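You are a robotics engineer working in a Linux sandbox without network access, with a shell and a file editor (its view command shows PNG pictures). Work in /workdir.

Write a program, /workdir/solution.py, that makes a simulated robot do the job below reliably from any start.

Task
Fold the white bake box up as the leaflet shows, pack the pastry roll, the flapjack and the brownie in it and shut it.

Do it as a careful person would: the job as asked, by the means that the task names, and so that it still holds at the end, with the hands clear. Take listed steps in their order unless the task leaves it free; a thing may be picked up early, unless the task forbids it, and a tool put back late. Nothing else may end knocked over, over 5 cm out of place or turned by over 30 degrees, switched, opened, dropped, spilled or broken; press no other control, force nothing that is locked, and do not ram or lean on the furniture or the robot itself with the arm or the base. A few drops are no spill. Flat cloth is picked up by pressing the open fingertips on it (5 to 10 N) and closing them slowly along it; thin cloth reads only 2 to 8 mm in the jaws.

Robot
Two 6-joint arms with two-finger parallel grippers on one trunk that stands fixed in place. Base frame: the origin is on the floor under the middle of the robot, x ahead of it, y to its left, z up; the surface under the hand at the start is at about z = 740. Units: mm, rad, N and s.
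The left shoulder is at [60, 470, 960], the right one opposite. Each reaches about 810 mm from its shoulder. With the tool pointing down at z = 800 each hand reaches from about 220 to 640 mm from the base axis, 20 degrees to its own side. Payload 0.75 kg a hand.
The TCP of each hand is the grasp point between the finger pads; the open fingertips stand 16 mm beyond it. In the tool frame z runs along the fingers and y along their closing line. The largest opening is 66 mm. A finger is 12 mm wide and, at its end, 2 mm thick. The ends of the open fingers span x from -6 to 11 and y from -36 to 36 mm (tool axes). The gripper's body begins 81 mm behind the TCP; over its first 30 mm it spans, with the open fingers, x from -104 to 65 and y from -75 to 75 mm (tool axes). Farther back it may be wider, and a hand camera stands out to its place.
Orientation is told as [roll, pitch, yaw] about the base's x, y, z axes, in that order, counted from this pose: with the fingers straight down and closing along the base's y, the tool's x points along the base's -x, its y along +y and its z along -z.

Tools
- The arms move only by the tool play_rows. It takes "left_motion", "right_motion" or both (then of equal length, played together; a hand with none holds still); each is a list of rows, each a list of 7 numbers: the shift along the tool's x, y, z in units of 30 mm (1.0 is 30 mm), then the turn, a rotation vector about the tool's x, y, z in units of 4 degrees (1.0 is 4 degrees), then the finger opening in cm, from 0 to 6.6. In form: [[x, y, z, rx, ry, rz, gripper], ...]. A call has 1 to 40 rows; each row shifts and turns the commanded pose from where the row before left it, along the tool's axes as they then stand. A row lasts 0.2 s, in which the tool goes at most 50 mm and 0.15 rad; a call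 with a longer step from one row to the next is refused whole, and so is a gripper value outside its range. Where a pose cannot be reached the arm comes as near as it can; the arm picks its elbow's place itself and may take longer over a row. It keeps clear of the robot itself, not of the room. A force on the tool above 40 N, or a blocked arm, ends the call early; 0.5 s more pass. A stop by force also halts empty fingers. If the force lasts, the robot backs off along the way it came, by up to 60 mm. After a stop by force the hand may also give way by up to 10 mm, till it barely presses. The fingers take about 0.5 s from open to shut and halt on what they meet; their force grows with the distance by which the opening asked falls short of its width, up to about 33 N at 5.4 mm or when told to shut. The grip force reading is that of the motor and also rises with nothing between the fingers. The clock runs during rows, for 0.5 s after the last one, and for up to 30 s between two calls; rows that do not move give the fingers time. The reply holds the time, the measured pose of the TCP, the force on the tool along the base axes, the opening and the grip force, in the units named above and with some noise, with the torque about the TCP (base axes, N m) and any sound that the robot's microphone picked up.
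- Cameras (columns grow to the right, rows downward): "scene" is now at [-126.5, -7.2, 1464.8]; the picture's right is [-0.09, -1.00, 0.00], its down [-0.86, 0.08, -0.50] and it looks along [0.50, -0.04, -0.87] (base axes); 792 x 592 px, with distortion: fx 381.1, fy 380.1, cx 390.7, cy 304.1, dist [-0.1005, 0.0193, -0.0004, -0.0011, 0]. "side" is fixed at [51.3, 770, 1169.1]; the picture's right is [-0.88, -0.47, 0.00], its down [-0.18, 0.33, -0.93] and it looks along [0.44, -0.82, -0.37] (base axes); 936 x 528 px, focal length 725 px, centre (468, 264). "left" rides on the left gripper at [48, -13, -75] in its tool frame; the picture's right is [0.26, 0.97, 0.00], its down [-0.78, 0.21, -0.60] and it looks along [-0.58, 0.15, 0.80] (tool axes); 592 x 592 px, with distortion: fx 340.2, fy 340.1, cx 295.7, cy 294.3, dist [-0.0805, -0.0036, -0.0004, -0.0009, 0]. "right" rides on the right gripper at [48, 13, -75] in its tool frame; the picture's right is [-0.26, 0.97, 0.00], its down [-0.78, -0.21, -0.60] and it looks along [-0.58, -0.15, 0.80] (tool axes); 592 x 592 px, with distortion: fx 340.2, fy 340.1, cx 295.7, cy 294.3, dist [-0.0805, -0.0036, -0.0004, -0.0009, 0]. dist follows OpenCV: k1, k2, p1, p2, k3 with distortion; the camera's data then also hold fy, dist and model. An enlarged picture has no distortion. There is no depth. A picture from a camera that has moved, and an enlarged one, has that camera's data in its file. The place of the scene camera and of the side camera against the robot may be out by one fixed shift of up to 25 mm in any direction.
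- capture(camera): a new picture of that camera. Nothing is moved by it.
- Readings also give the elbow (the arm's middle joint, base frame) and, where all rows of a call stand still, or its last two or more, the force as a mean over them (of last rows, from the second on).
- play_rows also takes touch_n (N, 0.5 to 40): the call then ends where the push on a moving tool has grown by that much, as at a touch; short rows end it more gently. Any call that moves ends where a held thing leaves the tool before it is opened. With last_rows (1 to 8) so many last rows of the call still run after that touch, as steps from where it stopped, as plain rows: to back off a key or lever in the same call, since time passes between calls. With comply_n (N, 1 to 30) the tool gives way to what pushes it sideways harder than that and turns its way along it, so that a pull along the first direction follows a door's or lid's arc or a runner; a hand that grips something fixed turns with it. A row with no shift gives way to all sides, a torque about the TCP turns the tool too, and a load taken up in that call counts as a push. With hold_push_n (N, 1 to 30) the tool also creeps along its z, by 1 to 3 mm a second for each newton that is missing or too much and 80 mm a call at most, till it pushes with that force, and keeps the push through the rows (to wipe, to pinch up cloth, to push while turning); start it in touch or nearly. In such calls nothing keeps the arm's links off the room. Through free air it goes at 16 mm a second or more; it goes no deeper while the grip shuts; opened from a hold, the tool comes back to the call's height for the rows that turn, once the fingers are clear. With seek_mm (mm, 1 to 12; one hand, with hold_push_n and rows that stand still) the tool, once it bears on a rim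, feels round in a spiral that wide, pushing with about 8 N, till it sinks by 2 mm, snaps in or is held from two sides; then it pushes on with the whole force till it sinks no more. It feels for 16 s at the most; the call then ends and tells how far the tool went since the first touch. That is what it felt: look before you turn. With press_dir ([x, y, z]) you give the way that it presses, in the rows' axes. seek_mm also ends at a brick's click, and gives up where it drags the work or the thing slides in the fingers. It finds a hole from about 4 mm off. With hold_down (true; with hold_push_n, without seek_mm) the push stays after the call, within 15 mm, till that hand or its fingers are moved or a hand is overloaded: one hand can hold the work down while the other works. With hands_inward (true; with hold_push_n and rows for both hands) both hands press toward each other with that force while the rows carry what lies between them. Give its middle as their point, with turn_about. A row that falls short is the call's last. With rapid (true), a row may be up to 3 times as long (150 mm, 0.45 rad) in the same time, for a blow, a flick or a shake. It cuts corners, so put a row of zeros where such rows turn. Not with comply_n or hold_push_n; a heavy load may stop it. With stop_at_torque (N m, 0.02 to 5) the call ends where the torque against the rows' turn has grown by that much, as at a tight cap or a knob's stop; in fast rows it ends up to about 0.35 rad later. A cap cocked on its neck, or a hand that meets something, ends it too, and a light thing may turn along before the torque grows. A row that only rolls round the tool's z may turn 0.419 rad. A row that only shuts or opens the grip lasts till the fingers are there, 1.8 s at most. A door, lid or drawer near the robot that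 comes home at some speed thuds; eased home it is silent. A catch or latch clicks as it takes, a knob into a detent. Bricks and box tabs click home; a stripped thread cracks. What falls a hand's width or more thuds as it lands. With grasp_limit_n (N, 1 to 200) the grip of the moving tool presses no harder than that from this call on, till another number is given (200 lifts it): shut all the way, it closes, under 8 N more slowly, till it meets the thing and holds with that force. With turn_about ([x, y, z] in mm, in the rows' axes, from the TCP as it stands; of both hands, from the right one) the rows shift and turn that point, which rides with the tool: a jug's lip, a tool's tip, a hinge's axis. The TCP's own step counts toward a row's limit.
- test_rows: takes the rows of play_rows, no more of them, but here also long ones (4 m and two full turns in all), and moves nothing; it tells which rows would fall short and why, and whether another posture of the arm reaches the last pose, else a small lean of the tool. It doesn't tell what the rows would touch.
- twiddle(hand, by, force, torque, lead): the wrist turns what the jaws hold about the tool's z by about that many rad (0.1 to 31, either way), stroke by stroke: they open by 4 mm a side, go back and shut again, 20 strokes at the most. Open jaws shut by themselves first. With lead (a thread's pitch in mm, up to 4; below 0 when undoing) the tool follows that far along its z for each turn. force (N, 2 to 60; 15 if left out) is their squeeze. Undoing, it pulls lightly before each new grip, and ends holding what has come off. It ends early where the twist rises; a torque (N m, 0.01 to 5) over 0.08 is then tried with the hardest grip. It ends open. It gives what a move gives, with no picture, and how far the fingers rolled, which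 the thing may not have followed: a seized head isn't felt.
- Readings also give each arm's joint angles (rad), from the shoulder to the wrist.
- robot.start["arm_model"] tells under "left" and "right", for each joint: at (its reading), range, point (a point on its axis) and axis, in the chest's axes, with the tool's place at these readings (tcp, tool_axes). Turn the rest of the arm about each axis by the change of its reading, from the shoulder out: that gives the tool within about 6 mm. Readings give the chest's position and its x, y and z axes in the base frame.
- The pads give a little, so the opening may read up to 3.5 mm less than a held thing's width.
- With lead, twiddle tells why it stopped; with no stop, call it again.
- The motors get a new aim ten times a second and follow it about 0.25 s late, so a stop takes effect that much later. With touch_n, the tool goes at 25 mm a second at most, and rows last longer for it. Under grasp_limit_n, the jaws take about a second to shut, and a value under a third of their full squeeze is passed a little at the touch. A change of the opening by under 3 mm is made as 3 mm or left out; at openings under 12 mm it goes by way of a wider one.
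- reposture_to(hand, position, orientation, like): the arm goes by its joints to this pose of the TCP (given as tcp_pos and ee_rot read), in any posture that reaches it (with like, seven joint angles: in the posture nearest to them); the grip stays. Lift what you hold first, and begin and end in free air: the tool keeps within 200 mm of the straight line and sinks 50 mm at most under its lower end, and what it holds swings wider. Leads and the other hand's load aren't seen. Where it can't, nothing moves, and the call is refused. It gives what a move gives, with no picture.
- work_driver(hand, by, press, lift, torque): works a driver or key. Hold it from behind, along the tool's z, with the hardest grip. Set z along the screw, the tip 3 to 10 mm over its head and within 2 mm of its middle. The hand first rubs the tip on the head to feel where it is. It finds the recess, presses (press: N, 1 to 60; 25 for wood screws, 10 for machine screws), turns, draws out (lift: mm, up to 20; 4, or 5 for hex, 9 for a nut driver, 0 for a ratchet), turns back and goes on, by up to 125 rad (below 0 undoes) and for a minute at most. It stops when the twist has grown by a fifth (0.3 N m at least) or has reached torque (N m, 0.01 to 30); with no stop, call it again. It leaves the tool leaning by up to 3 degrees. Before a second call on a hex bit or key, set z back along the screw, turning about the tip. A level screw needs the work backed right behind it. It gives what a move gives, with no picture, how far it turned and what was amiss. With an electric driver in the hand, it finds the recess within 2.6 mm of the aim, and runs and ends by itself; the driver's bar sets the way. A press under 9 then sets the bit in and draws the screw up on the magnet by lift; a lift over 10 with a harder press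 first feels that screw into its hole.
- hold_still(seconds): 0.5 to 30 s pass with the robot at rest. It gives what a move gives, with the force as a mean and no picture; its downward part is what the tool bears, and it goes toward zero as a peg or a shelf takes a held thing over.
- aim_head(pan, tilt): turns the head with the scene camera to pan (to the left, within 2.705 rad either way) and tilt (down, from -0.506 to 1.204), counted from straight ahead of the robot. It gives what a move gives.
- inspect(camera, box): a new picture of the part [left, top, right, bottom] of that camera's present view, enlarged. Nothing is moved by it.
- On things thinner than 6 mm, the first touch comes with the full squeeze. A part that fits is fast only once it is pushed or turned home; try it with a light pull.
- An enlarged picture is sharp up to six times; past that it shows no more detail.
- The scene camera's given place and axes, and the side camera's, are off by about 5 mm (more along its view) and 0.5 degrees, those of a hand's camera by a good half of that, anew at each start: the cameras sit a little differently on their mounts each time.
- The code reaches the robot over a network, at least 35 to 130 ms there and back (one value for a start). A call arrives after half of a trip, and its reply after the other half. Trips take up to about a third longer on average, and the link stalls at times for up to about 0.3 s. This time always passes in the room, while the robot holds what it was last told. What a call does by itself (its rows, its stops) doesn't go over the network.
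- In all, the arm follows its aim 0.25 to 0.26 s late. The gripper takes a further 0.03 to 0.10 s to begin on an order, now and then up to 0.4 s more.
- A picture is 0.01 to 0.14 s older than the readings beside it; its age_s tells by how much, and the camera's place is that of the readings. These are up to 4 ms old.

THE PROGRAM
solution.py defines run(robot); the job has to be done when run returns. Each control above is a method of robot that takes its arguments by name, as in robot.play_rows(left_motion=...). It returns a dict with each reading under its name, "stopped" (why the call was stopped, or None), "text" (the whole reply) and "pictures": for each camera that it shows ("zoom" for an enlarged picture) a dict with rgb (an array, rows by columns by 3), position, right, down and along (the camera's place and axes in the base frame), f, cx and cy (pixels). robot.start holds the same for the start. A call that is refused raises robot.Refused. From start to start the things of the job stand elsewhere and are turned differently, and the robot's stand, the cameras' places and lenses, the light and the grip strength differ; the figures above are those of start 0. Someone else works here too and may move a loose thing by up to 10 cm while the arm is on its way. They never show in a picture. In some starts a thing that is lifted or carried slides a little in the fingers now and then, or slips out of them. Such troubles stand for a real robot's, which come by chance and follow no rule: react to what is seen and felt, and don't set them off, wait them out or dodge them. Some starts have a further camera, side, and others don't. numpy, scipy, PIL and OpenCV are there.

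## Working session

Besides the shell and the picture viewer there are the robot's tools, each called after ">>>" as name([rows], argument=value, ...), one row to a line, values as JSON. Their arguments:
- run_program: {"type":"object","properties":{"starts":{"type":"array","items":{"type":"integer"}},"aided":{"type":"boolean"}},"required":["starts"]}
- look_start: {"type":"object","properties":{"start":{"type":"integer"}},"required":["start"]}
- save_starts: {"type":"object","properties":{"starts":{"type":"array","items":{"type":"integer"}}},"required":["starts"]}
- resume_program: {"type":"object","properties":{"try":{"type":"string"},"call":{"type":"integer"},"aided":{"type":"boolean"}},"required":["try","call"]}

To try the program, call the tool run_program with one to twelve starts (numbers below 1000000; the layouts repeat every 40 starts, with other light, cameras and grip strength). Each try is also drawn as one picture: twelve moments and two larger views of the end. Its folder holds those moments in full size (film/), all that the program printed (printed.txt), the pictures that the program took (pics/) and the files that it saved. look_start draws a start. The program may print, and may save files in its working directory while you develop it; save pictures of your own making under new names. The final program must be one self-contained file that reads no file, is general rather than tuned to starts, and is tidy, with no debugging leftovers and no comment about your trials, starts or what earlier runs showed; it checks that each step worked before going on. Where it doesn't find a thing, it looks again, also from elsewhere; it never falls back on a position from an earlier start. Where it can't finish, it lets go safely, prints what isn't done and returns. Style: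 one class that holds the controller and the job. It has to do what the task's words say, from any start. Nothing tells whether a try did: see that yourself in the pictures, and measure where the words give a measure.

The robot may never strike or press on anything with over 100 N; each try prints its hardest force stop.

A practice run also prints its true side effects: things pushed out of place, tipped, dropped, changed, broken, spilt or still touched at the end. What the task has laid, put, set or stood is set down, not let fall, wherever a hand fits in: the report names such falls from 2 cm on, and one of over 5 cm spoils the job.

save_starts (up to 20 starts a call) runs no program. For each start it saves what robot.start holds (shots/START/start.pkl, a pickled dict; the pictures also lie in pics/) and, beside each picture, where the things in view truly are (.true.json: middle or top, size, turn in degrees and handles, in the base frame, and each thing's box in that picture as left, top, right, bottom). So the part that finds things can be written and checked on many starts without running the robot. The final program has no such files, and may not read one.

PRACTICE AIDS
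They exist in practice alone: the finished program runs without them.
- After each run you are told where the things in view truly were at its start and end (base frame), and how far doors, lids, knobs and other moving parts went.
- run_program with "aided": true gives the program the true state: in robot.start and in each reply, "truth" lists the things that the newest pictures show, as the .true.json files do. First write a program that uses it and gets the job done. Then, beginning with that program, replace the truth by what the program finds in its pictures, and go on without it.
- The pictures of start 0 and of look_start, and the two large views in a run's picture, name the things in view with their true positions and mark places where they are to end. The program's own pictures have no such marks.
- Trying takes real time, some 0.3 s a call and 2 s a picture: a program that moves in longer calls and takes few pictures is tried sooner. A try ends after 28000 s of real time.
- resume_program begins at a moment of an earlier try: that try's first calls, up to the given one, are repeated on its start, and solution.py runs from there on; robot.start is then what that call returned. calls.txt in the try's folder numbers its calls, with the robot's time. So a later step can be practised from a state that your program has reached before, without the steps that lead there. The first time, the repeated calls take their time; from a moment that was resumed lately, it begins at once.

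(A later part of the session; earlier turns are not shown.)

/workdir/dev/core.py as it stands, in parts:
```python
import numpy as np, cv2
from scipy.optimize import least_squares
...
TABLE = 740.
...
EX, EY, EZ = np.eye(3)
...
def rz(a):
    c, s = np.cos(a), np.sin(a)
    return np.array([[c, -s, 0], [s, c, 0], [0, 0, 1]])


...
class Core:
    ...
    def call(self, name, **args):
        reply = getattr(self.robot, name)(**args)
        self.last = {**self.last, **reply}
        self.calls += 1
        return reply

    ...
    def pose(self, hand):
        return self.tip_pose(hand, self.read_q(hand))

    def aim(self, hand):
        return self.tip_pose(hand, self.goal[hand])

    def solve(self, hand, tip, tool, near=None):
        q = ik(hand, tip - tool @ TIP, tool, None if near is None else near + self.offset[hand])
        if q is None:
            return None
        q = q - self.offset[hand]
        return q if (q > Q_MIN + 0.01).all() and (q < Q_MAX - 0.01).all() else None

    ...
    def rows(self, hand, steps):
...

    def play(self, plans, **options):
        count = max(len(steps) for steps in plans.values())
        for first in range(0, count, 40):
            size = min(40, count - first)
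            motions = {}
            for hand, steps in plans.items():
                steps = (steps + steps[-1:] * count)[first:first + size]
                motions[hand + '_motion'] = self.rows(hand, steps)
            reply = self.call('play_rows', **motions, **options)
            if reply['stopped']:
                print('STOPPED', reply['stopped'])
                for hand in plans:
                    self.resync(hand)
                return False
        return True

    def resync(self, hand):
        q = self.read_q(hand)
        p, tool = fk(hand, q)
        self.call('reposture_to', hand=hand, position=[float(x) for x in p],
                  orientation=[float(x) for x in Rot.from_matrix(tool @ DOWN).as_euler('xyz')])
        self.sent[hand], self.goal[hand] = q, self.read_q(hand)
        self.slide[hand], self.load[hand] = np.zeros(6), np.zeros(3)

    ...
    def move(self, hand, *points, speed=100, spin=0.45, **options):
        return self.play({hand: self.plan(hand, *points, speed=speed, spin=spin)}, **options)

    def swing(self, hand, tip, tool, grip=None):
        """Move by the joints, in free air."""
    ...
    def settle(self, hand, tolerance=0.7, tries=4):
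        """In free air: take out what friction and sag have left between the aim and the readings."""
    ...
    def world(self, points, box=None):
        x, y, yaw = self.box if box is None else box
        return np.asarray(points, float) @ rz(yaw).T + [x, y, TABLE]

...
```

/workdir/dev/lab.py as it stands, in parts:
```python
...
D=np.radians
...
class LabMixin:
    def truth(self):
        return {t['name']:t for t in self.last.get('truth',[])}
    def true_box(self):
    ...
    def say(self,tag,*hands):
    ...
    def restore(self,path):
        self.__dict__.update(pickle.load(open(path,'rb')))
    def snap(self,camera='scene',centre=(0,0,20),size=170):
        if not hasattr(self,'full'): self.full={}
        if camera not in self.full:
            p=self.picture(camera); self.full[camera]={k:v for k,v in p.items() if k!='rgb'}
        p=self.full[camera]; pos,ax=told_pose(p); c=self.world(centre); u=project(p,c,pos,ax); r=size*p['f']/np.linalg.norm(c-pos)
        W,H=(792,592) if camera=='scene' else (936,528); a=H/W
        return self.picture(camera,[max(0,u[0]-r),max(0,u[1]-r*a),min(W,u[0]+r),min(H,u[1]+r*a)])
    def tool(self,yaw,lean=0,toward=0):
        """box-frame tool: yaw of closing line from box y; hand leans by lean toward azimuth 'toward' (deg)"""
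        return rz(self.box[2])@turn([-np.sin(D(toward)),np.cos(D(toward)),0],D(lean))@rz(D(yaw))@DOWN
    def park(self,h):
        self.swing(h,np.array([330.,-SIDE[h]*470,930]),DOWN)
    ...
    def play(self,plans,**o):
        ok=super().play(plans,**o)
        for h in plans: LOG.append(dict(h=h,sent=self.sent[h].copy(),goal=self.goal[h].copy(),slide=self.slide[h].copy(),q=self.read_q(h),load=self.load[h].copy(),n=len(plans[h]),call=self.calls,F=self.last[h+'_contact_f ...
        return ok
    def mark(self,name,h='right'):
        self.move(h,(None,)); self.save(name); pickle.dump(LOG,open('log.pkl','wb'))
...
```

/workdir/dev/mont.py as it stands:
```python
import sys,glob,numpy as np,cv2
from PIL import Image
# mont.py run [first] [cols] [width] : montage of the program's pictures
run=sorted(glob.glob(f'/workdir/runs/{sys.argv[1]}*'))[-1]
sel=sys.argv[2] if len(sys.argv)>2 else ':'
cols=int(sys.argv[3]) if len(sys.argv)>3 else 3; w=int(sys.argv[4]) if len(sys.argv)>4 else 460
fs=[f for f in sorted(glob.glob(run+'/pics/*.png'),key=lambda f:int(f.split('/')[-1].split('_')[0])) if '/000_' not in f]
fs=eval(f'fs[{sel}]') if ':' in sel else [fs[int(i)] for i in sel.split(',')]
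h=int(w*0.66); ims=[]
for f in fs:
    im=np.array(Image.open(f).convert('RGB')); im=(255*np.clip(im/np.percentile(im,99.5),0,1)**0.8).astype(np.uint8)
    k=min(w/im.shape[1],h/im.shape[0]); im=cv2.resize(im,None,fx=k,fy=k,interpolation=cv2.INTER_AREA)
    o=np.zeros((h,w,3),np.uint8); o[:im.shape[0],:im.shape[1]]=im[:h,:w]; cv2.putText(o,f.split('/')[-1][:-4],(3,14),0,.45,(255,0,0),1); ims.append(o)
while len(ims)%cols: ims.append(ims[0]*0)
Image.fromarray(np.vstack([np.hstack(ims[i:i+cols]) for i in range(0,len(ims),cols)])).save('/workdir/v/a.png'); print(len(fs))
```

>>> resume_program(try="011_start16", call=206, aided=true)

```text
start 16: the program ran to its end; ended at 948 s after 103 calls; force stops 0; side effects: none; picture: runs/013_start16/film.png
truly, at the start (base frame, mm): white bake box middle [400.0, -53.0, 741.0], turned -178.0 degrees; pastry roll middle [580.0, 286.0, 758.0], turned -76.0 degrees; white bake box inside top [400.0, -55.0, 743.0], turned -178.0 degrees; flapjack middle [506.0, 273.0, 755.0], turned -85.0 degrees; brownie middle [429.0, 260.0, 756.0], turned -72.0 degrees; white bake box right side middle [283.0, -56.0, 741.0], turned to 0.0 degrees (shut 90.0, open 0.0); white bake box back wall middle [403.0, -153.0, 741.0], turned to -0.0 degrees (shut 90.0, open 0.0); white bake box right back ear middle [286.0, -156.0, 741.0], turned to 0.0 degrees (shut 90.0, open 0.0); white bake box front wall middle [397.0, 47.0, 741.0], turned to -0.0 degrees (shut 90.0, open 0.0); white bake box right front ear middle [280.0, 43.0, 741.0], turned to -0.0 degrees (shut 90.0, open 0.0); white bake box wall top middle [396.0, 75.0, 741.0], turned to -0.0 degrees (shut 90.0, open 0.0); white bake box left side middle [517.0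, -50.0, 741.0], turned to 0.0 degrees (shut 90.0, open 0.0); white bake box inner wall middle [396.0, 104.0, 741.0], turned to -0.0 degrees (shut 90.0, open 0.0); baking sheet middle [506.0, 273.0, 744.0], turned -80.0 degrees; white bake box left back ear middle [520.0, -149.0, 741.0], turned to 0.0 degrees (shut 90.0, open 0.0); white bake box lid middle [405.0, -247.0, 741.0], turned to 0.0 degrees (shut 90.0, open 0.0)
truly, at the end (base frame, mm): white bake box middle [385.0, -51.0, 741.0], turned -173.0 degrees; pastry roll middle [580.0, 286.0, 758.0], turned -76.0 degrees; white bake box inside top [385.0, -52.0, 743.0], turned -173.0 degrees; flapjack middle [506.0, 273.0, 755.0], turned -85.0 degrees; brownie middle [429.0, 260.0, 756.0], turned -72.0 degrees; white bake box front wall middle [374.0, 48.0, 742.0], turned to 0.0 degrees (shut 90.0, open 0.0); white bake box wall top middle [371.0, 77.0, 742.0], turned to 0.9 degrees (shut 90.0, open 0.0); white bake box inner wall middle [367.0, 105.0, 742.0], turned to 0.3 degrees (shut 90.0, open 0.0); white bake box left front ear middle [490.0, 62.0, 742.0], turned to 1.0 degrees (shut 90.0, open 0.0); white bake box right back ear middle [328.0, -134.0, 770.0], turned to 79.5 degrees (shut 90.0, open 0.0); white bake box right side middle [291.0, -61.0, 767.0], turned to 83.2 degrees (shut 90.0, open 0.0); white bake box back wall middle [397.0, -150.0, 742.0], turned to 0.0 degrees (shut 90.0, open 0.0); white bake box left side middle [502.0, -37.0, 742.0], turned to 0.5 degrees (shut 90.0, open 0.0); white bake box right front ear middle [278.0, 38.0, 767.0], turned to -3.9 degrees (shut 90.0, open 0.0); white bake box right lid wing middle [302.0, -259.0, 742.0], turned to 0.2 degrees (shut 90.0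, open 0.0); white bake box lid middle [408.0, -244.0, 742.0], turned to -0.0 degrees (shut 90.0, open 0.0)
truly, parts that move: white bake box right side turns from 90 (shut) to 0 (open) degrees: 0 at the start, 0 to 89.6 on the way, 83.2 at the end; white bake box back wall turns from 90 (shut) to 0 (open) degrees: -0 at the start, -1 to 0.3 on the way, 0 at the end; white bake box right back ear turns from 90 (shut) to 0 (open) degrees: 0 at the start, -5.9 to 163.7 on the way, 79.5 at the end; white bake box front wall turns from 90 (shut) to 0 (open) degrees: -0 at the start, -0.8 to 1.1 on the way, 0 at the end; white bake box right front ear turns from 90 (shut) to 0 (open) degrees: -0 at the start, -4.1 to -0 on the way, -3.9 at the end; white bake box wall top turns from 90 (shut) to 0 (open) degrees: -0 at the start, -0 to 0.9 on the way, 0.9 at the end; white bake box left side turns from 90 (shut) to 0 (open) degrees: 0 at the start, 0 to 0.5 on the way, 0.5 at the end; white bake box inner wall turns from 90 (shut) to 0 (open) degrees: -0 at the start, -0 to 0.3 on the way, 0.3 at the end
-4.2 -> 10.4 10.4 wait 0 (0s real) back 7 rest 0.8
0.8 -> 23.0 23.0 wait 0 (0s real) back 15 rest 7.1
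7.1 -> 38.7 38.7 wait 0 (0s real) back 24 rest 15.9
15.9 -> 39.5 39.9 wait 30 (15s real) back 24 rest 21.0
21.0 -> 88.0 88.0 wait 0 (0s real) back 54 rest 43.3
43.3 -> 88.8 89.6 wait 5 (3s real) back 54 rest 51.1
51.1 -> 89.5 90.9 wait 30 (16s real) back 54 rest 53.0
53.0 -> 88.6 90.4 wait 120 (67s real) back 54 rest 53.0
53.0 -> 73.3 75.4 wait 60 (35s real) back 45 rest 48.4
48.4 -> 40.3 40.3 wait 0 (0s real) back 44 rest 42.9
42.9 -> 20.8 20.8 wait 0 (0s real) back 31 rest 38.8
38.8 -> 0.7 0.7 wait 0 (0s real) back 19 rest 18.6
18.6 -> 87.5 87.5 wait 0 (0s real) back 54 rest 41.5
41.5 -> 118.3 120.4 wait 30 (17s real) back 72 rest 71.3
71.3 -> 163.7 163.7 wait 30 (17s real) back 107 rest 98.6
98.6 -> 90.3 90.3 wait 0 (0s real) back 94 rest 92.5
92.5 -> 70.7 70.7 wait 0 (0s real) back 81 rest 79.5
79.5 -> 70.9 69.9 wait 30 (18s real) back 75 rest 79.5
```

```bash
cd /workdir; python3 - <<'E'
import re
s=open('dev/core.py').read()
a=s.index("    def play(self, plans, **options):"); b=s.index("    def resync(self, hand):")
s=s[:a]+'''    def play(self, plans, **options):
        """Play the steps; False if the arm was stopped by force."""
        count, first = max(len(steps) for steps in plans.values()), 0
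        while first < count:
            size = min(40, count - first)
            motions = {hand + '_motion': self.rows(hand, (steps + steps[-1:] * count)[first:first + size])
                       for hand, steps in plans.items()}
            stopped = self.call('play_rows', **motions, **options)['stopped']
            if stopped:
                print('STOPPED', stopped[:90])
                for hand in plans:
                    self.resync(hand)
                if 'left the tool' not in stopped:
                    return False
                row = re.search(r'row (\\d+)', stopped)
                size = max(1, int(row.group(1)) - 1) if row else size
            first += size
        return True

'''+s[b:]
s=s.replace("import numpy as np, cv2","import re\nimport numpy as np, cv2")
open('dev/core.py','w').write(s)
E
cat > dev/fold.py <<'E'
from lab import *
DN=np.array([0,0,-1.]); Z3=np.zeros(3); h='right'
class Fold(Lab):
    def ang(self,n): return self.truth()['white bake box '+n]['now']
    def look(self,centre=(0,-40,20),size=240):
        self.box=self.true_box()+[-1.3,-1,0]
    def op(self,hand=h): return self.last[hand+'_opening']
    def wait(self,s): self.call('hold_still',seconds=s)
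    def up(self,z=830,hand=h): self.move(hand,(self.aim(hand)[0]*[1,1,0]+[0,0,z],),speed=150)
    def stand(self,pivot,azimuth,roll,w,grip=None,flip=0):
        """inner fingertip at pivot (box frame), the other toward azimuth, raised by roll"""
        out=rz(self.box[2]+D(azimuth))@[np.cos(D(roll)),0,np.sin(D(roll))]
        return self.world(pivot)+out*w/2,self.tool(azimuth-90+flip,roll,azimuth+180),w if grip is None else grip
    def best_flip(self,poses):
        def cost(f):
            q=None;c=0
            for p in poses(f):
                q=self.solve(h,p[0],p[1],q)
                if q is None: return 1e9
                c=max(c,abs(q[5]))
            return c
        return min((0,180),key=cost)
    def land(self,pose,press=5,high=62):
        tip,R,g=pose
        self.up(max(self.aim(h)[0][2],TABLE+high)); self.swing(h,tip*[1,1,0]+[0,0,TABLE+high+10],R,g); self.move(h,(tip+[0,0,6],)); self.settle(h)
        self.move(h,(tip,),(None,None,None,press*DN),speed=20)
    def crease(self,origin,azimuth,L,tag='',top=56,snap=False):
        u=rz(D(azimuth))@EX; o=np.array([*origin,3.]); d=min(10,61.5-L); P=o-u*d
        f=self.best_flip(lambda f:[self.stand(P,azimuth,r,w,flip=f) for r,w in((0,66),(25,50),(top,3))])
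        S=lambda r,w,g=None,P=P:self.stand(P,azimuth,r,w,g,f)
        self.land(S(-2,66)); self.say(tag+' down',h)
        self.move(h,S(-2,L+d,0),(None,),(None,),grasp_limit_n=5); w=self.op(); self.say('sq',h)
        self.move(h,*[S(r,w-1-r/16,0) for r in (10,20,30,40,50)],spin=0.25); self.say('roll',h); self.wait(5)
        self.move(h,S(40,w-3,0),S(30,w-3,0)); self.move(h,S(30,66),(None,),grasp_limit_n=200); self.move(h,S(15,66),S(-2,66)); self.say('back',h)
        self.move(h,S(-2,L*.8+d,0),(None,),(None,),grasp_limit_n=5); self.say('sq2',h)
        for r in (10,20,30,40):
            w=self.op(); k=np.clip(1-w/30,0,1); self.move(h,S(r,max(3,w-4),0,P+u*k*(d-2)),spin=0.25); self.say(f'roll{r}',h)
        if self.op()>12:
            self.move(h,S(25,self.op()-5,0,o-u*4)); self.say('again',h)
        def F(r,s,g=0):
            return self.stand(o+[0,0,-1.5]+(rz(D(azimuth))@[-np.sin(D(r)),0,np.cos(D(r))])*s,azimuth,r,0,g,f)
        self.move(h,F(40,2,8),(*F(40,16,8),Z3),speed=40); self.move(h,F(40,16),F(top,16),spin=0.25,grasp_limit_n=8); self.say('over',h); self.wait(8)
        if snap: self.snap('side',o+[0,0,20],130)
        self.move(h,F(30,16),F(0,16)); self.move(h,F(0,16,24),F(0,62,24),grasp_limit_n=200); self.say(tag+' done')
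    def ear(self,sx,sy,snap=False):
        P=np.array([48.,50]); B=np.array([sx*(91.5-P[0]),sy*(70.7+P[1]),3])
        def S(A,roll,f):
            v=(np.array(A)-P)*[-sx,sy]; return self.stand(B,np.degrees(np.arctan2(v[1],v[0])),roll,min(66,np.hypot(*v)),flip=f)
        path=[((-18,50),7),((0,44),7),((12,34),7),((22,22),7),((29,10),6),((31,0),5),((30,-8),4),((29,-13),3)]
        f=self.best_flip(lambda f:[S(A,r,f) for A,r in path])
        self.land(S(*path[0],f),6); self.say(f'ear {sx} {sy}',h)
        for A,r in path[1:]: self.move(h,S(A,r,f),speed=40,spin=0.3); self.say(f'{A}')
        self.wait(8)
        if snap: self.snap('side',B+[0,0,20],130)
        self.move(h,S((34,15),7,f),(None,None,None,Z3)); self.up(810); self.say('done')
    def drag(self,target):
        self.land((self.world([0,0,3]),self.tool(0),66),4); d=np.array([*(np.array(target)-self.box[:2]),0])
        self.move(h,(self.aim(h)[0]+d,),(None,None,None,Z3),speed=80); self.up(800); self.say('dragged',h)
E
cat > solution.py <<'E'
import sys; sys.path.insert(0,'/workdir/dev')
from fold import *
def run(robot):
    j=Fold(robot); j.restore('/workdir/runs/007_start16/cal.pkl')
    j.look(); j.drag((392,-240)); j.park(h); j.look(); j.snap('scene',(0,20,0),210); j.look(); j.mark('drag')
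    j.crease((-91.5,0),180,50.5,'R'); j.look(); j.crease((91.5,0),0,50.5,'L',snap=True); j.mark('sides')
    for sx,sy in ((-1,-1),(1,-1),(-1,1),(1,1)):
        j.look(); j.ear(sx,sy,snap=sy>0)
    j.park(h); j.snap('scene',(0,20,0),210); j.mark('ears')
E
```

```text
(no output)
```

>>> resume_program(try="007_start16", call=103, aided=true)

```text
start 16: the program ran to its end; ended at 566 s after 148 calls; force stops 1, the hardest at 40 N; side effects: none; picture: runs/014_start16/film.png
truly, at the start (base frame, mm): white bake box middle [400.0, -53.0, 741.0], turned -178.0 degrees; pastry roll middle [580.0, 286.0, 758.0], turned -76.0 degrees; white bake box inside top [400.0, -55.0, 743.0], turned -178.0 degrees; flapjack middle [506.0, 273.0, 755.0], turned -85.0 degrees; brownie middle [429.0, 260.0, 756.0], turned -72.0 degrees; white bake box right side middle [283.0, -56.0, 741.0], turned to 0.0 degrees (shut 90.0, open 0.0); white bake box back wall middle [403.0, -153.0, 741.0], turned to -0.0 degrees (shut 90.0, open 0.0); white bake box right back ear middle [286.0, -156.0, 741.0], turned to 0.0 degrees (shut 90.0, open 0.0); white bake box front wall middle [397.0, 47.0, 741.0], turned to -0.0 degrees (shut 90.0, open 0.0); white bake box right front ear middle [280.0, 43.0, 741.0], turned to -0.0 degrees (shut 90.0, open 0.0); white bake box wall top middle [396.0, 75.0, 741.0], turned to -0.0 degrees (shut 90.0, open 0.0); white bake box left side middle [517.0, -50.0, 741.0], turned to 0.0 degrees (shut 90.0, open 0.0); white bake box inner wall middle [396.0, 104.0, 741.0], turned to -0.0 degrees (shut 90.0, open 0.0); baking sheet middle [506.0, 273.0, 744.0], turned -80.0 degrees; white bake box left back ear middle [520.0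, -149.0, 741.0], turned to 0.0 degrees (shut 90.0, open 0.0); white bake box lid middle [405.0, -247.0, 741.0], turned to 0.0 degrees (shut 90.0, open 0.0)
truly, at the end (base frame, mm): white bake box middle [404.0, -156.0, 742.0], turned -179.0 degrees; pastry roll middle [580.0, 286.0, 758.0], turned -76.0 degrees; white bake box inside top [404.0, -157.0, 743.0], turned -179.0 degrees; flapjack middle [506.0, 273.0, 755.0], turned -85.0 degrees; brownie middle [429.0, 260.0, 756.0], turned -72.0 degrees; white bake box lid flap middle [409.0, -440.0, 742.0], turned to 0.0 degrees (shut 90.0, open 0.0); white bake box right lid wing middle [301.0, -355.0, 742.0], turned to 0.3 degrees (shut 90.0, open 0.0); white bake box lid middle [407.0, -350.0, 741.0], turned to 0.0 degrees (shut 90.0, open 0.0); white bake box right back ear middle [290.0, -257.0, 750.0], turned to -0.5 degrees (shut 90.0, open 0.0); white bake box left lid wing middle [514.0, -351.0, 742.0], turned to 0.6 degrees (shut 90.0, open 0.0); orange t-shirt middle [534.0, 604.0, 775.0], its own corners (two of the hem, then the upper outer ends) [[594.0, 628.0, 741.0], [543.0, 581.0, 741.0], [428.0, 615.0, 741.0], [510.0, 643.0, 741.0]], the middle of its top edge [518.0, 625.0, 817.0], 17% lying open; white bake box back wall middle [406.0, -255.0, 742.0], turned to -0.0 degrees (shut 90.0, open 0.0); baking sheet middle [506.0, 273.0, 744.0], turned -80.0 degrees; white bake box left back ear middle [523.0, -253.0, 742.0], turned to 0.5 degrees (shut 90.0, open 0.0); lens cloth middle [487.0, -726.0, 756.0], its own corners [[459.0, -652.0, 741.0], [467.0, -733.0, 741.0], [551.0, -842.0, 741.0], [429.0, -752.0, 741.0]], 24% lying open; white bake box right side middle [288.0, -157.0, 750.0], turned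 to 19.6 degrees (shut 90.0, open 0.0)
truly, parts that move: white bake box right side turns from 90 (shut) to 0 (open) degrees: 0 at the start, 0 to 49.3 on the way, 19.6 at the end; white bake box back wall turns from 90 (shut) to 0 (open) degrees: -0 at the start, -0.1 to 0.1 on the way, -0 at the end; white bake box right back ear turns from 90 (shut) to 0 (open) degrees: 0 at the start, -0.6 to 0.2 on the way, -0.5 at the end; white bake box front wall turns from 90 (shut) to 0 (open) degrees: -0 at the start, -0.1 to 0.4 on the way, -0 at the end; white bake box right front ear turns from 90 (shut) to 0 (open) degrees: -0 at the start, -0 to -0 on the way, -0 at the end; white bake box wall top turns from 90 (shut) to 0 (open) degrees: -0 at the start, -0 to 0.6 on the way, 0.6 at the end; white bake box left side turns from 90 (shut) to 0 (open) degrees: 0 at the start, -0.2 to 0.2 on the way, 0.1 at the end; white bake box inner wall turns from 90 (shut) to 0 (open) degrees: -0 at the start, -0 to -0 on the way, 0 at the end
oll20: box [407, -164, 741] -180 t0 R20 LB1 | r tip [89.5 -1.4  2.1] e [-3.6 -1.4 -4.8] w0 g10
[164] roll30: box [407, -164, 741] -180 t0 R20 LB1 | r tip [89.1 -1.5  2. ] e [-1.7 -1.5 -1.7] w0 g9
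[165] roll40: box [406, -164, 741] -180 t0 R20 LB1 | r tip [89.  -1.9  2.1] e [-1.6 -1.9 -1.9] w0 g9
[167] over: box [400, -163, 741] -179 t0 R20 LB1 | r tip [77.4  2.1 13.1] e [-0.8  2.1  2.7] w0 g0
[171] L done: box [399, -164, 741] -179 t0 R20 LB1
saved sides at call 172
[180] ear -1 -1: box [399, -164, 741] -179 t0 R20 LB1 | r tip [ -77.3 -119.1    6.5] e [-1.   1.6 -0.5] w66 g0
[181] (0, 44): box [396, -167, 742] -180 t0 R20 LB1
[182] (12, 34): box [396, -167, 742] -180 t0 R20 LB1
[183] (22, 22): box [396, -168, 742] -180 t0 R20 LB1
[184] (29, 10): box [397, -169, 742] -180 t0 R20 LB1
[185] (31, 0): box [398, -171, 742] -180 t0 R20 LB1
[186] (30, -8): box [398, -171, 742] -180 t0 R20 LB1
[187] (29, -13): box [398, -171, 742] -180 t0 R20 LB1
[190] done: box [398, -166, 742] -180 t0 R20 LB1
[198] ear 1 -1: box [398, -166, 742] -180 t0 R20 LB1 | r tip [  73.1 -123.     5.8] e [-3.1 -2.3 -1.2] w66 g0
[199] (0, 44): box [402, -166, 742] -179 t0 R20
[200] (12, 34): box [401, -166, 742] -179 t0 R20
[201] (22, 22): box [400, -167, 742] -179 t0 R20
[202] (29, 10): box [400, -167, 742] -179 t0 R20
[203] (31, 0): box [399, -168, 742] -179 t0 R20
[204] (30, -8): box [399, -169, 742] -179 t0 R20
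[205] (29, -13): box [399, -170, 742] -179 t0 R20
[208] done: box [402, -164, 742] -179 t0 R20
[216] ear -1 1: box [402, -164, 742] -179 t0 R20 | r tip [-75.3 120.9   5.8] e [ 1.   0.2 -1.2] w66 g0
[217] (0, 44): box [399, -164, 742] -179 t0 R20
[218] (12, 34): box [398, -164, 742] -179 t0 R20
[219] (22, 22): box [399, -164, 742] -179 t0 R20
[220] (29, 10): box [400, -163, 742] -179 t0 R20
[221] (31, 0): box [401, -161, 741] -179 t0 R20
[222] (30, -8): box [401, -161, 742] -178 t0 R20
[223] (29, -13): box [401, -161, 742] -178 t0 R20
[227] done: box [402, -159, 742] -179 t0 R20
[235] ear 1 1: box [402, -159, 742] -179 t0 R20 | r tip [ 77.2 120.5   5.4] e [ 0.9 -0.2 -1.6] w66 g0
[236] (0, 44): box [403, -159, 742] -180 t0 R20
[237] (12, 34): box [401, -161, 742] -180 t0 R20
[238] (22, 22): box [401, -160, 742] -180 t0 R20
[239] (29, 10): box [401, -160, 742] -180 t0 R20
[240] (31, 0): box [401, -159, 742] -180 t0 R20
[241] (30, -8): box [399, -158, 742] -180 t0 R20
[242] (29, -13): box [399, -157, 742] -180 t0 R20
[246] done: box [404, -156, 742] -179 t0 R20
saved ears at call 251
```

```bash
cd /workdir; head -32 runs/014_start16/printed.txt | cut -c1-150; python3 dev/mont.py 014
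```

```text
[114] dragged: box [396, -171, 741] -179 t0  | r tip [ -11.7 -188.    59.8] e [ 0.7 -2.3 -0.2] w66 g0
saved drag at call 118
[127] R down: box [396, -171, 741] -179 t0  | r tip [-115.3   -0.6    0.7] e [-0.8 -0.6 -1.1] w66 g0
[128] sq: box [395, -171, 741] -178 t0  | r tip [-112.3   -1.2    0.9] e [-0.5 -1.2 -1.1] w58 g8
[129] roll: box [394, -170, 741] -178 t0 R7 | r tip [-98.   -1.3  16. ] e [ 0.6 -1.3 -7.5] w15 g0
[133] back: box [403, -171, 741] -179 t0 R7 | r tip [-115.7   -1.1    1.1] e [-1.2 -1.1 -0.8] w66 g0
[134] sq2: box [403, -171, 741] -178 t0 R7 | r tip [-107.9   -1.8    0.9] e [-1.2 -1.8 -1.2] w51 g4
[135] roll10: box [404, -170, 741] -179 t0 R20 | r tip [-105.9   -0.     6.4] e [-1.4 -0.  -0.7] w49 g6
[136] roll20: box [405, -170, 741] -179 t0 R29 | r tip [-104.4    0.2   10.6] e [-1.6  0.2 -0.1] w49 g5
[137] roll30: box [405, -170, 741] -179 t0 R39 | r tip [-102.3    0.6   14.9] e [-1.3  0.6  0.6] w49 g4
[138] roll40: box [405, -170, 741] -179 t0 R49 | r tip [-99.4   0.4  18.6] e [-0.8  0.4  1.2] w48 g3
[139] again: box [405, -170, 741] -179 t0 R33 | r tip [-103.6    0.5   12.6] e [3.5 0.5 0.5] w48 g5
STOPPED stopped in row 5 (right hand): the force on the tool passed its limit at 40 N (the reading
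[142] over: box [418, -165, 741] -179 t0 R20 | r tip [-75.6   1.5  12.1] e [2.6 1.5 1.7] w14 g0
[145] R done: box [418, -165, 742] -179 t0 R20
[154] L down: box [419, -164, 742] -179 t0 R20 | r tip [112.6   1.4   2.8] e [-1.9  1.4  0.9] w65 g0
[155] sq: box [411, -166, 742] -179 t0 R20 | r tip [110.6  -0.1   2.3] e [-1.1 -0.1  0.4] w49 g1
[156] roll: box [407, -168, 741] -179 t0 R20 | r tip [86.7 -4.4  4. ] e [ -9.2  -4.4 -16.2] w0 g4
[160] back: box [402, -166, 741] -180 t0 R20 LB1 | r tip [116.5  -3.    0.9] e [ 2.  -3.  -0.9] w66 g0
[161] sq2: box [399, -165, 741] -179 t0 R20 LB1 | r tip [105.4  -1.8   0.8] e [-1.3 -1.8 -1.4] w50 g0
[162] roll10: box [402, -163, 741] -180 t0 R20 LB1 | r tip [99.4 -0.1  4.3] e [-4.9 -0.1 -2.7] w27 g0
[163] roll20: box [407, -164, 741] -180 t0 R20 LB1 | r tip [89.5 -1.4  2.1] e [-3.6 -1.4 -4.8] w0 g10
[164] roll30: box [407, -164, 741] -180 t0 R20 LB1 | r tip [89.1 -1.5  2. ] e [-1.7 -1.5 -1.7] w0 g9
[165] roll40: box [406, -164, 741] -180 t0 R20 LB1 | r tip [89.  -1.9  2.1] e [-1.6 -1.9 -1.9] w0 g9
[167] over: box [400, -163, 741] -179 t0 R20 LB1 | r tip [77.4  2.1 13.1] e [-0.8  2.1  2.7] w0 g0
[171] L done: box [399, -164, 741] -179 t0 R20 LB1
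saved sides at call 172
[180] ear -1 -1: box [399, -164, 741] -179 t0 R20 LB1 | r tip [ -77.3 -119.1    6.5] e [-1.   1.6 -0.5] w66 g0
[181] (0, 44): box [396, -167, 742] -180 t0 R20 LB1
[182] (12, 34): box [396, -167, 742] -180 t0 R20 LB1
[183] (22, 22): box [396, -168, 742] -180 t0 R20 LB1
[184] (29, 10): box [397, -169, 742] -180 t0 R20 LB1
5
```

```bash
cd /workdir; python3 - <<'E'
s=open('dev/fold.py').read()
a=s.index("    def crease("); b=s.index("    def ear(")
s=s[:a]+'''    def raise_panel(self,origin,azimuth,L,tag='',limit=46):
        """edge pinch cycles until the panel stands between the shut fingers; gives (hinge point, flip)"""
        u=rz(D(azimuth))@EX; o=np.array([*origin,3.]); P=o+u*(L+3.5-66)
        f=self.best_flip(lambda f:[self.stand(P,azimuth,r,w,flip=f) for r,w in((0,66),(25,50),(limit,3))])
        S=lambda r,w,g=None:self.stand(P,azimuth,r,w,g,f)
        self.land(S(-3.4,66),7); self.say(tag+' down',h)
        mid=P+u*33
        for r,g in ((-3.4,59.5),(-2.4,56.4),(-1.4,53.3),(-0.5,0)):
            tip,R,_=S(r,66); self.move(h,(tip,R),(None,None,g),(None,),grasp_limit_n=4.5); w=self.op(); print(f'  scan {r} {g}: {w} {self.last["right_finger_force"]}')
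            if w>g+1.5: break
        P=mid-u*w/2; o=mid+u*(w/2-L)
        self.move(h,S(r,w,0),S(24,w-1,0),spin=0.45); self.say('lift',h); self.wait(3)
        for cycle in range(4):
            self.move(h,S(12,w-1,0)); self.move(h,S(12,66),(None,),grasp_limit_n=200); self.move(h,S(-2,66))
            self.move(h,S(-2,w-4,0),(None,),(None,),grasp_limit_n=4.5); self.say('sq',h)
            for r in (12,24,36,limit):
                w=self.op(); self.move(h,S(r,max(3,w-3),0),spin=0.35); self.say(f'roll{r}',h)
                if self.op()<6: return self.stand,f,r
            w=self.op(); self.wait(4); self.move(h,S(30,w,0))
    def crease(self,origin,azimuth,L,tag='',top=56,snap=False):
        _,f,r=self.raise_panel(origin,azimuth,L,tag)
        o=(self.pose(h)[0]-self.world(Z3))@rz(self.box[2]); o[2]=1.5
        def F(r,s,g=0):
            return self.stand(o+(rz(D(azimuth))@[-np.sin(D(r)),0,np.cos(D(r))])*s,azimuth,r,0,g,f)
        self.move(h,F(r,2,8),(*F(r,16,8),Z3),speed=40); self.move(h,F(r,16),F(top,16),spin=0.25,grasp_limit_n=8); self.say('over',h); self.wait(8)
        if snap: self.snap('side',o+[0,0,20],130)
        self.move(h,F(30,16),F(0,16)); self.say('upright',h)
        self.F=F
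    def let_go(self):
        self.move(h,(None,None,24),(None,),grasp_limit_n=200); self.up(810); self.say('free')
    def carry(self,target):
        tip,R=self.aim(h); local=rz(self.box[2]).T@(tip-self.world(Z3)); Rl=rz(self.box[2]).T@R
        self.move(h,(None,None,0),grasp_limit_n=15)
        self.move(h,(self.world(local,target),rz(target[2])@Rl),speed=80,spin=0.3); self.box=np.array(target,float); self.say('carried',h)
'''+s[b:]
s=s.replace("self.move(h,S(A,r,f),speed=40,spin=0.3); self.say(f'{A}')","self.move(h,S(A,r,f),speed=40,spin=0.3); out.append(self.brief())").replace("        for A,r in path[1:]:","        out=[]\n        for A,r in path[1:]:").replace("        self.wait(8)\n        if snap: self.snap('side',B","        self.wait(8); print('  ',' '.join(out))\n        if snap: self.snap('side',B")
s=s.replace("    def ear(self,sx,sy,snap=False):\n","    def ear(self,sx,sy,snap=False):\n        n=('left' if sx>0 else 'right'); T=lambda k:self.truth().get('white bake box '+k,{}).get('now',-99)\n        self.brief=lambda:f\"{T(n+' side'):.0f}/{T(n+(' front' if sy>0 else ' back')+' ear'):.0f}\"\n")
open('dev/fold.py','w').write(s)
E
cat > solution.py <<'E'
import sys; sys.path.insert(0,'/workdir/dev')
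from fold import *
def run(robot):
    j=Fold(robot); j.restore('/workdir/runs/007_start16/cal.pkl')
    j.snap('scene',(0,20,0),210); j.look(); j.crease((-91.5,-30),180,50.5,'R',top=50); j.carry((392,-240,0)); j.let_go(); j.park(h); j.snap('scene',(0,20,0),210); j.mark('one')
    j.look(); j.crease((91.5,0),0,50.5,'L',snap=True); j.let_go(); j.mark('sides')
    if min(j.ang('left side'),j.ang('right side'))<65: return
    for sx,sy in ((-1,-1),(1,-1),(-1,1),(1,1)):
        j.look(); j.ear(sx,sy,snap=sy>0)
    j.park(h); j.snap('scene',(0,20,0),210); j.mark('ears')
E
```

```text
(no output)
```

>>> resume_program(try="007_start16", call=103, aided=true)

```text
start 16: the program crashed; ended at 328 s after 53 calls; force stops 0; side effects: bake box is still touched; bake box right side is still touched; picture: runs/015_start16/film.png
truly, at the start (base frame, mm): white bake box middle [400.0, -53.0, 741.0], turned -178.0 degrees; pastry roll middle [580.0, 286.0, 758.0], turned -76.0 degrees; white bake box inside top [400.0, -55.0, 743.0], turned -178.0 degrees; flapjack middle [506.0, 273.0, 755.0], turned -85.0 degrees; brownie middle [429.0, 260.0, 756.0], turned -72.0 degrees; white bake box right side middle [283.0, -56.0, 741.0], turned to 0.0 degrees (shut 90.0, open 0.0); white bake box back wall middle [403.0, -153.0, 741.0], turned to -0.0 degrees (shut 90.0, open 0.0); white bake box right back ear middle [286.0, -156.0, 741.0], turned to 0.0 degrees (shut 90.0, open 0.0); white bake box front wall middle [397.0, 47.0, 741.0], turned to -0.0 degrees (shut 90.0, open 0.0); white bake box right front ear middle [280.0, 43.0, 741.0], turned to -0.0 degrees (shut 90.0, open 0.0); white bake box wall top middle [396.0, 75.0, 741.0], turned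 to -0.0 degrees (shut 90.0, open 0.0); white bake box left side middle [517.0, -50.0, 741.0], turned to 0.0 degrees (shut 90.0, open 0.0); white bake box inner wall middle [396.0, 104.0, 741.0], turned to -0.0 degrees (shut 90.0, open 0.0); baking sheet middle [506.0, 273.0, 744.0], turned -80.0 degrees; white bake box left back ear middle [520.0, -149.0, 741.0], turned to 0.0 degrees (shut 90.0, open 0.0); white bake box lid middle [405.0, -247.0, 741.0], turned to 0.0 degrees (shut 90.0, open 0.0)
truly, at the end (base frame, mm): white bake box middle [414.0, -55.0, 745.0], turned -179.0 degrees; pastry roll middle [580.0, 286.0, 758.0], turned -76.0 degrees; white bake box inside top [414.0, -57.0, 747.0], turned -179.0 degrees; flapjack middle [506.0, 273.0, 755.0], turned -85.0 degrees; brownie middle [429.0, 260.0, 756.0], turned -72.0 degrees; white bake box right side middle [332.0, -57.0, 773.0], turned to 109.9 degrees (shut 90.0, open 0.0); white bake box right back ear middle [334.0, -156.0, 772.0], turned to 0.1 degrees (shut 90.0, open 0.0); white bake box back wall middle [416.0, -155.0, 745.0], turned to 0.4 degrees (shut 90.0, open 0.0); white bake box right front ear middle [330.0, 43.0, 773.0], turned to -0.0 degrees (shut 90.0, open 0.0); white bake box front wall middle [412.0, 44.0, 746.0], turned to 0.4 degrees (shut 90.0, open 0.0); white bake box right lid wing middle [312.0, -255.0, 750.0], turned to 0.0 degrees (shut 90.0, open 0.0); white bake box wall top middle [411.0, 73.0, 746.0], turned to -0.0 degrees (shut 90.0, open 0.0); white bake box lid middle [418.0, -250.0, 746.0], turned to -0.0 degrees (shut 90.0, open 0.0); white bake box inner wall middle [410.0, 102.0, 746.0], turned to -0.0 degrees (shut 90.0, open 0.0); white bake box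 left side middle [531.0, -53.0, 742.0], turned to 2.3 degrees (shut 90.0, open 0.0); white bake box left back ear middle [533.0, -152.0, 742.0], turned to 0.1 degrees (shut 90.0, open 0.0)
truly, parts that move: white bake box right side turns from 90 (shut) to 0 (open) degrees: 0 at the start, 0 to 117.3 on the way, 109.9 at the end; white bake box back wall turns from 90 (shut) to 0 (open) degrees: -0 at the start, -0 to 0.4 on the way, 0.4 at the end; white bake box right back ear turns from 90 (shut) to 0 (open) degrees: 0 at the start, 0 to 0.1 on the way, 0.1 at the end; white bake box front wall turns from 90 (shut) to 0 (open) degrees: -0 at the start, -0 to 0.7 on the way, 0.4 at the end; white bake box right front ear turns from 90 (shut) to 0 (open) degrees: -0 at the start, -0 to -0 on the way, -0 at the end; white bake box wall top turns from 90 (shut) to 0 (open) degrees: -0 at the start, -0 to -0 on the way, -0 at the end; white bake box left side turns from 90 (shut) to 0 (open) degrees: 0 at the start, 0 to 2.3 on the way, 2.3 at the end; white bake box inner wall turns from 90 (shut) to 0 (open) degrees: -0 at the start, -0 to -0 on the way, -0 at the end
7  -32.5    6.2] e [ 0.2 -2.5 -1.3] w41 g6
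[134] roll24: box [405, -54, 741] -178 t0 R56 | r tip [-104.   -32.3   10.4] e [-1.5 -2.3 -0.4] w41 g5
[135] roll36: box [405, -54, 741] -178 t0 R68 | r tip [-100.8  -31.4   14.5] e [-0.5 -1.4  0.3] w40 g3
[136] roll46: box [405, -54, 741] -178 t0 R79 | r tip [-97.4 -31.1  17.4] e [ 0.4 -1.1  1. ] w39 g5
[142] sq: box [409, -53, 741] -178 t0 R44 | r tip [-102.1  -31.7    0.9] e [ 0.6 -1.7 -1.4] w46 g0
[143] roll12: box [407, -54, 741] -178 t0 R56 | r tip [-98.8 -32.    4.9] e [ 7.4 -2.  -2.6] w33 g4
[144] roll24: box [407, -54, 741] -178 t0 R73 | r tip [-96.5 -32.    8.8] e [ 2.4 -2.  -0.4] w30 g5
[145] roll36: box [407, -54, 741] -178 t0 R86 | r tip [-94.2 -31.8  10.8] e [ 2.  -1.8 -0.2] w29 g2
[146] roll46: box [407, -54, 741] -178 t0 R97 | r tip [-91.3 -31.6  13.3] e [ 2.9 -1.6  0.8] w28 g2
[152] sq: box [412, -53, 741] -178 t0 R56 | r tip [-98.4 -31.6   1.2] e [-1.3 -1.6 -1.3] w45 g0
[153] roll12: box [404, -55, 741] -178 t0 R65 | r tip [-99.1 -33.9   4.6] e [ 6.6 -3.9 -2.8] w28 g3
[154] roll24: box [402, -56, 741] -178 t0 R93 | r tip [-93.8 -33.9   5.5] e [ 2.5 -3.9 -2.5] w15 g2
[155] roll36: box [402, -55, 741] -178 t0 R117 F1 | r tip [-88.1 -33.1   3.2] e [ 1.7 -3.1 -3.4] w4 g7
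Traceback (most recent call last):
  File "solution.py", line 5, in run
    j.snap('scene',(0,20,0),210); j.look(); j.crease((-91.5,-30),180,50.5,'R',top=50); j.carry((392,-240,0)); j.let_go(); j.park(h); j.snap('scene',(0,20,0),210); j.mark('one')
                                            ~~~~~~~~^^^^^^^^^^^^^^^^^^^^^^^^^^^^^^^^^
  File "/workdir/dev/fold.py", line 51, in crease
    self.move(h,F(r,2,8),(*F(r,16,8),Z3),speed=40); self.move(h,F(r,16),F(top,16),spin=0.25,grasp_limit_n=8); self.say('over',h); self.wait(8)
                                                    ~~~~~~~~~^^^^^^^^^^^^^^^^^^^^^^^^^^^^^^^^^^^^^^^^^^^^^^^
  File "/workdir/dev/core.py", line 289, in move
    return self.play({hand: self.plan(hand, *points, speed=speed, spin=spin)}, **options)
                            ~~~~~~~~~^^^^^^^^^^^^^^^^^^^^^^^^^^^^^^^^^^^^^^^
  File "/workdir/dev/core.py", line 283, in plan
    raise RuntimeError(f'the {hand} hand cannot reach {np.round(new[0])}')
RuntimeError: the right hand cannot reach [324. -89. 752.]
```

```bash
cd /workdir; head -19 runs/015_start16/printed.txt | cut -c1-150
```

```text
[113] R down: box [400, -53, 741] -178 t0  | r tip [-110.9  -30.9    0.4] e [ 1.6 -0.9 -0.7] w66 g0
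  scan -3.4 59.5: 59.6 2.2
  scan -2.4 56.4: 55.3 0.0
  scan -1.4 53.3: 55.0 7.6
[117] lift: box [399, -53, 741] -178 t0 R29 | r tip [-111.2  -30.5   12.9] e [-1.6 -0.5 -1.1] w54 g3
[122] sq: box [401, -54, 741] -178 t0 R13 | r tip [-110.7  -32.3    0.5] e [-0.3 -2.3 -1.6] w53 g8
[123] roll12: box [401, -54, 741] -178 t0 R28 | r tip [-110.  -32.    7.] e [-0.7 -2.  -1.1] w51 g4
[124] roll24: box [402, -54, 741] -178 t0 R41 | r tip [-107.6  -31.7   12.7] e [-0.6 -1.7 -0.1] w50 g5
[125] roll36: box [402, -54, 741] -178 t0 R54 | r tip [-104.4  -31.3   17.2] e [-0.3 -1.3  0.3] w49 g2
[126] roll46: box [402, -54, 741] -178 t0 R65 | r tip [-100.9  -31.2   20.4] e [ 0.1 -1.2  0.8] w48 g3
[132] sq: box [405, -54, 741] -178 t0 R28 | r tip [-106.9  -32.7    0.8] e [ 0.2 -2.7 -1.4] w46 g0
[133] roll12: box [405, -54, 741] -178 t0 R43 | r tip [-105.7  -32.5    6.2] e [ 0.2 -2.5 -1.3] w41 g6
[134] roll24: box [405, -54, 741] -178 t0 R56 | r tip [-104.   -32.3   10.4] e [-1.5 -2.3 -0.4] w41 g5
[135] roll36: box [405, -54, 741] -178 t0 R68 | r tip [-100.8  -31.4   14.5] e [-0.5 -1.4  0.3] w40 g3
[136] roll46: box [405, -54, 741] -178 t0 R79 | r tip [-97.4 -31.1  17.4] e [ 0.4 -1.1  1. ] w39 g5
[142] sq: box [409, -53, 741] -178 t0 R44 | r tip [-102.1  -31.7    0.9] e [ 0.6 -1.7 -1.4] w46 g0
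[143] roll12: box [407, -54, 741] -178 t0 R56 | r tip [-98.8 -32.    4.9] e [ 7.4 -2.  -2.6] w33 g4
[144] roll24: box [407, -54, 741] -178 t0 R73 | r tip [-96.5 -32.    8.8] e [ 2.4 -2.  -0.4] w30 g5
[145] roll36: box [407, -54, 741] -178 t0 R86 | r tip [-94.2 -31.8  10.8] e [ 2.  -1.8 -0.2] w29 g2
```

```bash
cd /workdir; python3 - <<'E'
s=open('dev/fold.py').read()
a=s.index("    def raise_panel("); b=s.index("    def let_go(")
s=s[:a]+'''    def reach(self,pose,rolls):
        return max(r for r in rolls if self.solve(h,*pose(r)[:2]) is not None)
    def raise_panel(self,origin,azimuth,L,tag='',limit=50,cycles=2):
        u=rz(D(azimuth))@EX; o=np.array([*origin,3.]); P=o+u*(L+3.5-66)
        f=self.best_flip(lambda f:[self.stand(P,azimuth,r,w,flip=f) for r,w in((0,66),(25,50),(35,40))])
        S=lambda r,w,g=None:self.stand(P,azimuth,r,w,g,f)
        limit=self.reach(lambda r:S(r+3,35),range(20,limit+1))
        self.land(S(-3.4,66),7); self.say(tag+' down',h)
        mid=P+u*33; log=''
        for r,g in ((-3.4,59.5),(-2.4,56.4),(-1.4,53.3),(-0.5,0)):
            tip,R,_=S(r,66); self.move(h,(tip,R),(None,None,g),(None,),grasp_limit_n=4.5); w=self.op(); log+=f' {r}:{w}'
            if w>g+1.5: break
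        P=mid-u*w/2; o=mid+u*(w/2-L)
        self.move(h,S(r,w,0),S(26,w-1,0),spin=0.45); self.say('lift'+log,h); self.wait(3); r=26
        for cycle in range(cycles):
            w=self.op(); self.move(h,S(r/2,w,0)); self.move(h,S(r/2,66),(None,),grasp_limit_n=200); self.move(h,S(-2,66))
            self.move(h,S(-2,w,0),(None,),(None,),grasp_limit_n=4.5); log=f'{self.op()}'
            for r in np.linspace(0,limit,4)[1:]:
                self.move(h,S(r,max(3,self.op()-2),0),spin=0.35); log+=f' {self.op()}'
            self.say('cycle '+log,h); self.wait(6)
            if self.op()<15: break
        w=self.op(); self.move(h,S(10,w+4,0)); self.move(h,S(10,60),(None,),grasp_limit_n=200); self.move(h,(*S(0,60),Z3),(S(0,60)[0]+[0,0,12],)); self.say('raised',h)
        return o[:2],f
    def grab(self,o,azimuth,f,s=18):
        def F(r,s=s,g=0): return self.stand(np.array([*o,1.5])+(rz(D(azimuth))@[-np.sin(D(r)),0,np.cos(D(r))])*s,azimuth,r,0,g,f)
        self.F=F; tip,R,_=F(-14); out=rz(self.box[2]+D(azimuth))@EX
        self.move(h,(tip+out*10,R,56)); self.move(h,(tip+out*4,R,0),(None,),(None,),(None,),grasp_limit_n=10); self.say('grab',h)
        self.move(h,F(0))
    def overbend(self,top=56):
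        F=self.F; top=self.reach(F,range(20,top+1))
        self.move(h,*[F(r) for r in np.linspace(0,top,5)[1:]],spin=0.35); self.say(f'over {top}',h); self.wait(8)
        self.move(h,F(top/2),F(0))
'''+s[b:]
open('dev/fold.py','w').write(s)
E
cat > solution.py <<'E'
import sys; sys.path.insert(0,'/workdir/dev')
from fold import *
def run(robot):
    j=Fold(robot); j.restore('/workdir/runs/007_start16/cal.pkl')
    j.snap('scene',(0,20,0),210); j.look(); o,f=j.raise_panel((-91.5,-20),180,50.5,'R'); j.grab(o,180,f); j.carry((392,-240,0)); j.overbend(); j.let_go(); j.park(h); j.snap('scene',(0,20,0),210); j.mark('one')
    j.look(); o,f=j.raise_panel((91.5,0),0,50.5,'L'); j.grab(o,0,f); j.overbend(); j.let_go(); j.mark('sides')
    if min(j.ang('left side'),j.ang('right side'))<65: return
    for sx,sy in ((-1,-1),(1,-1),(-1,1),(1,1)):
        j.look(); j.ear(sx,sy,snap=sy>0)
    j.park(h); j.snap('scene',(0,20,0),210); j.mark('ears')
E
```

```text
(no output)
```

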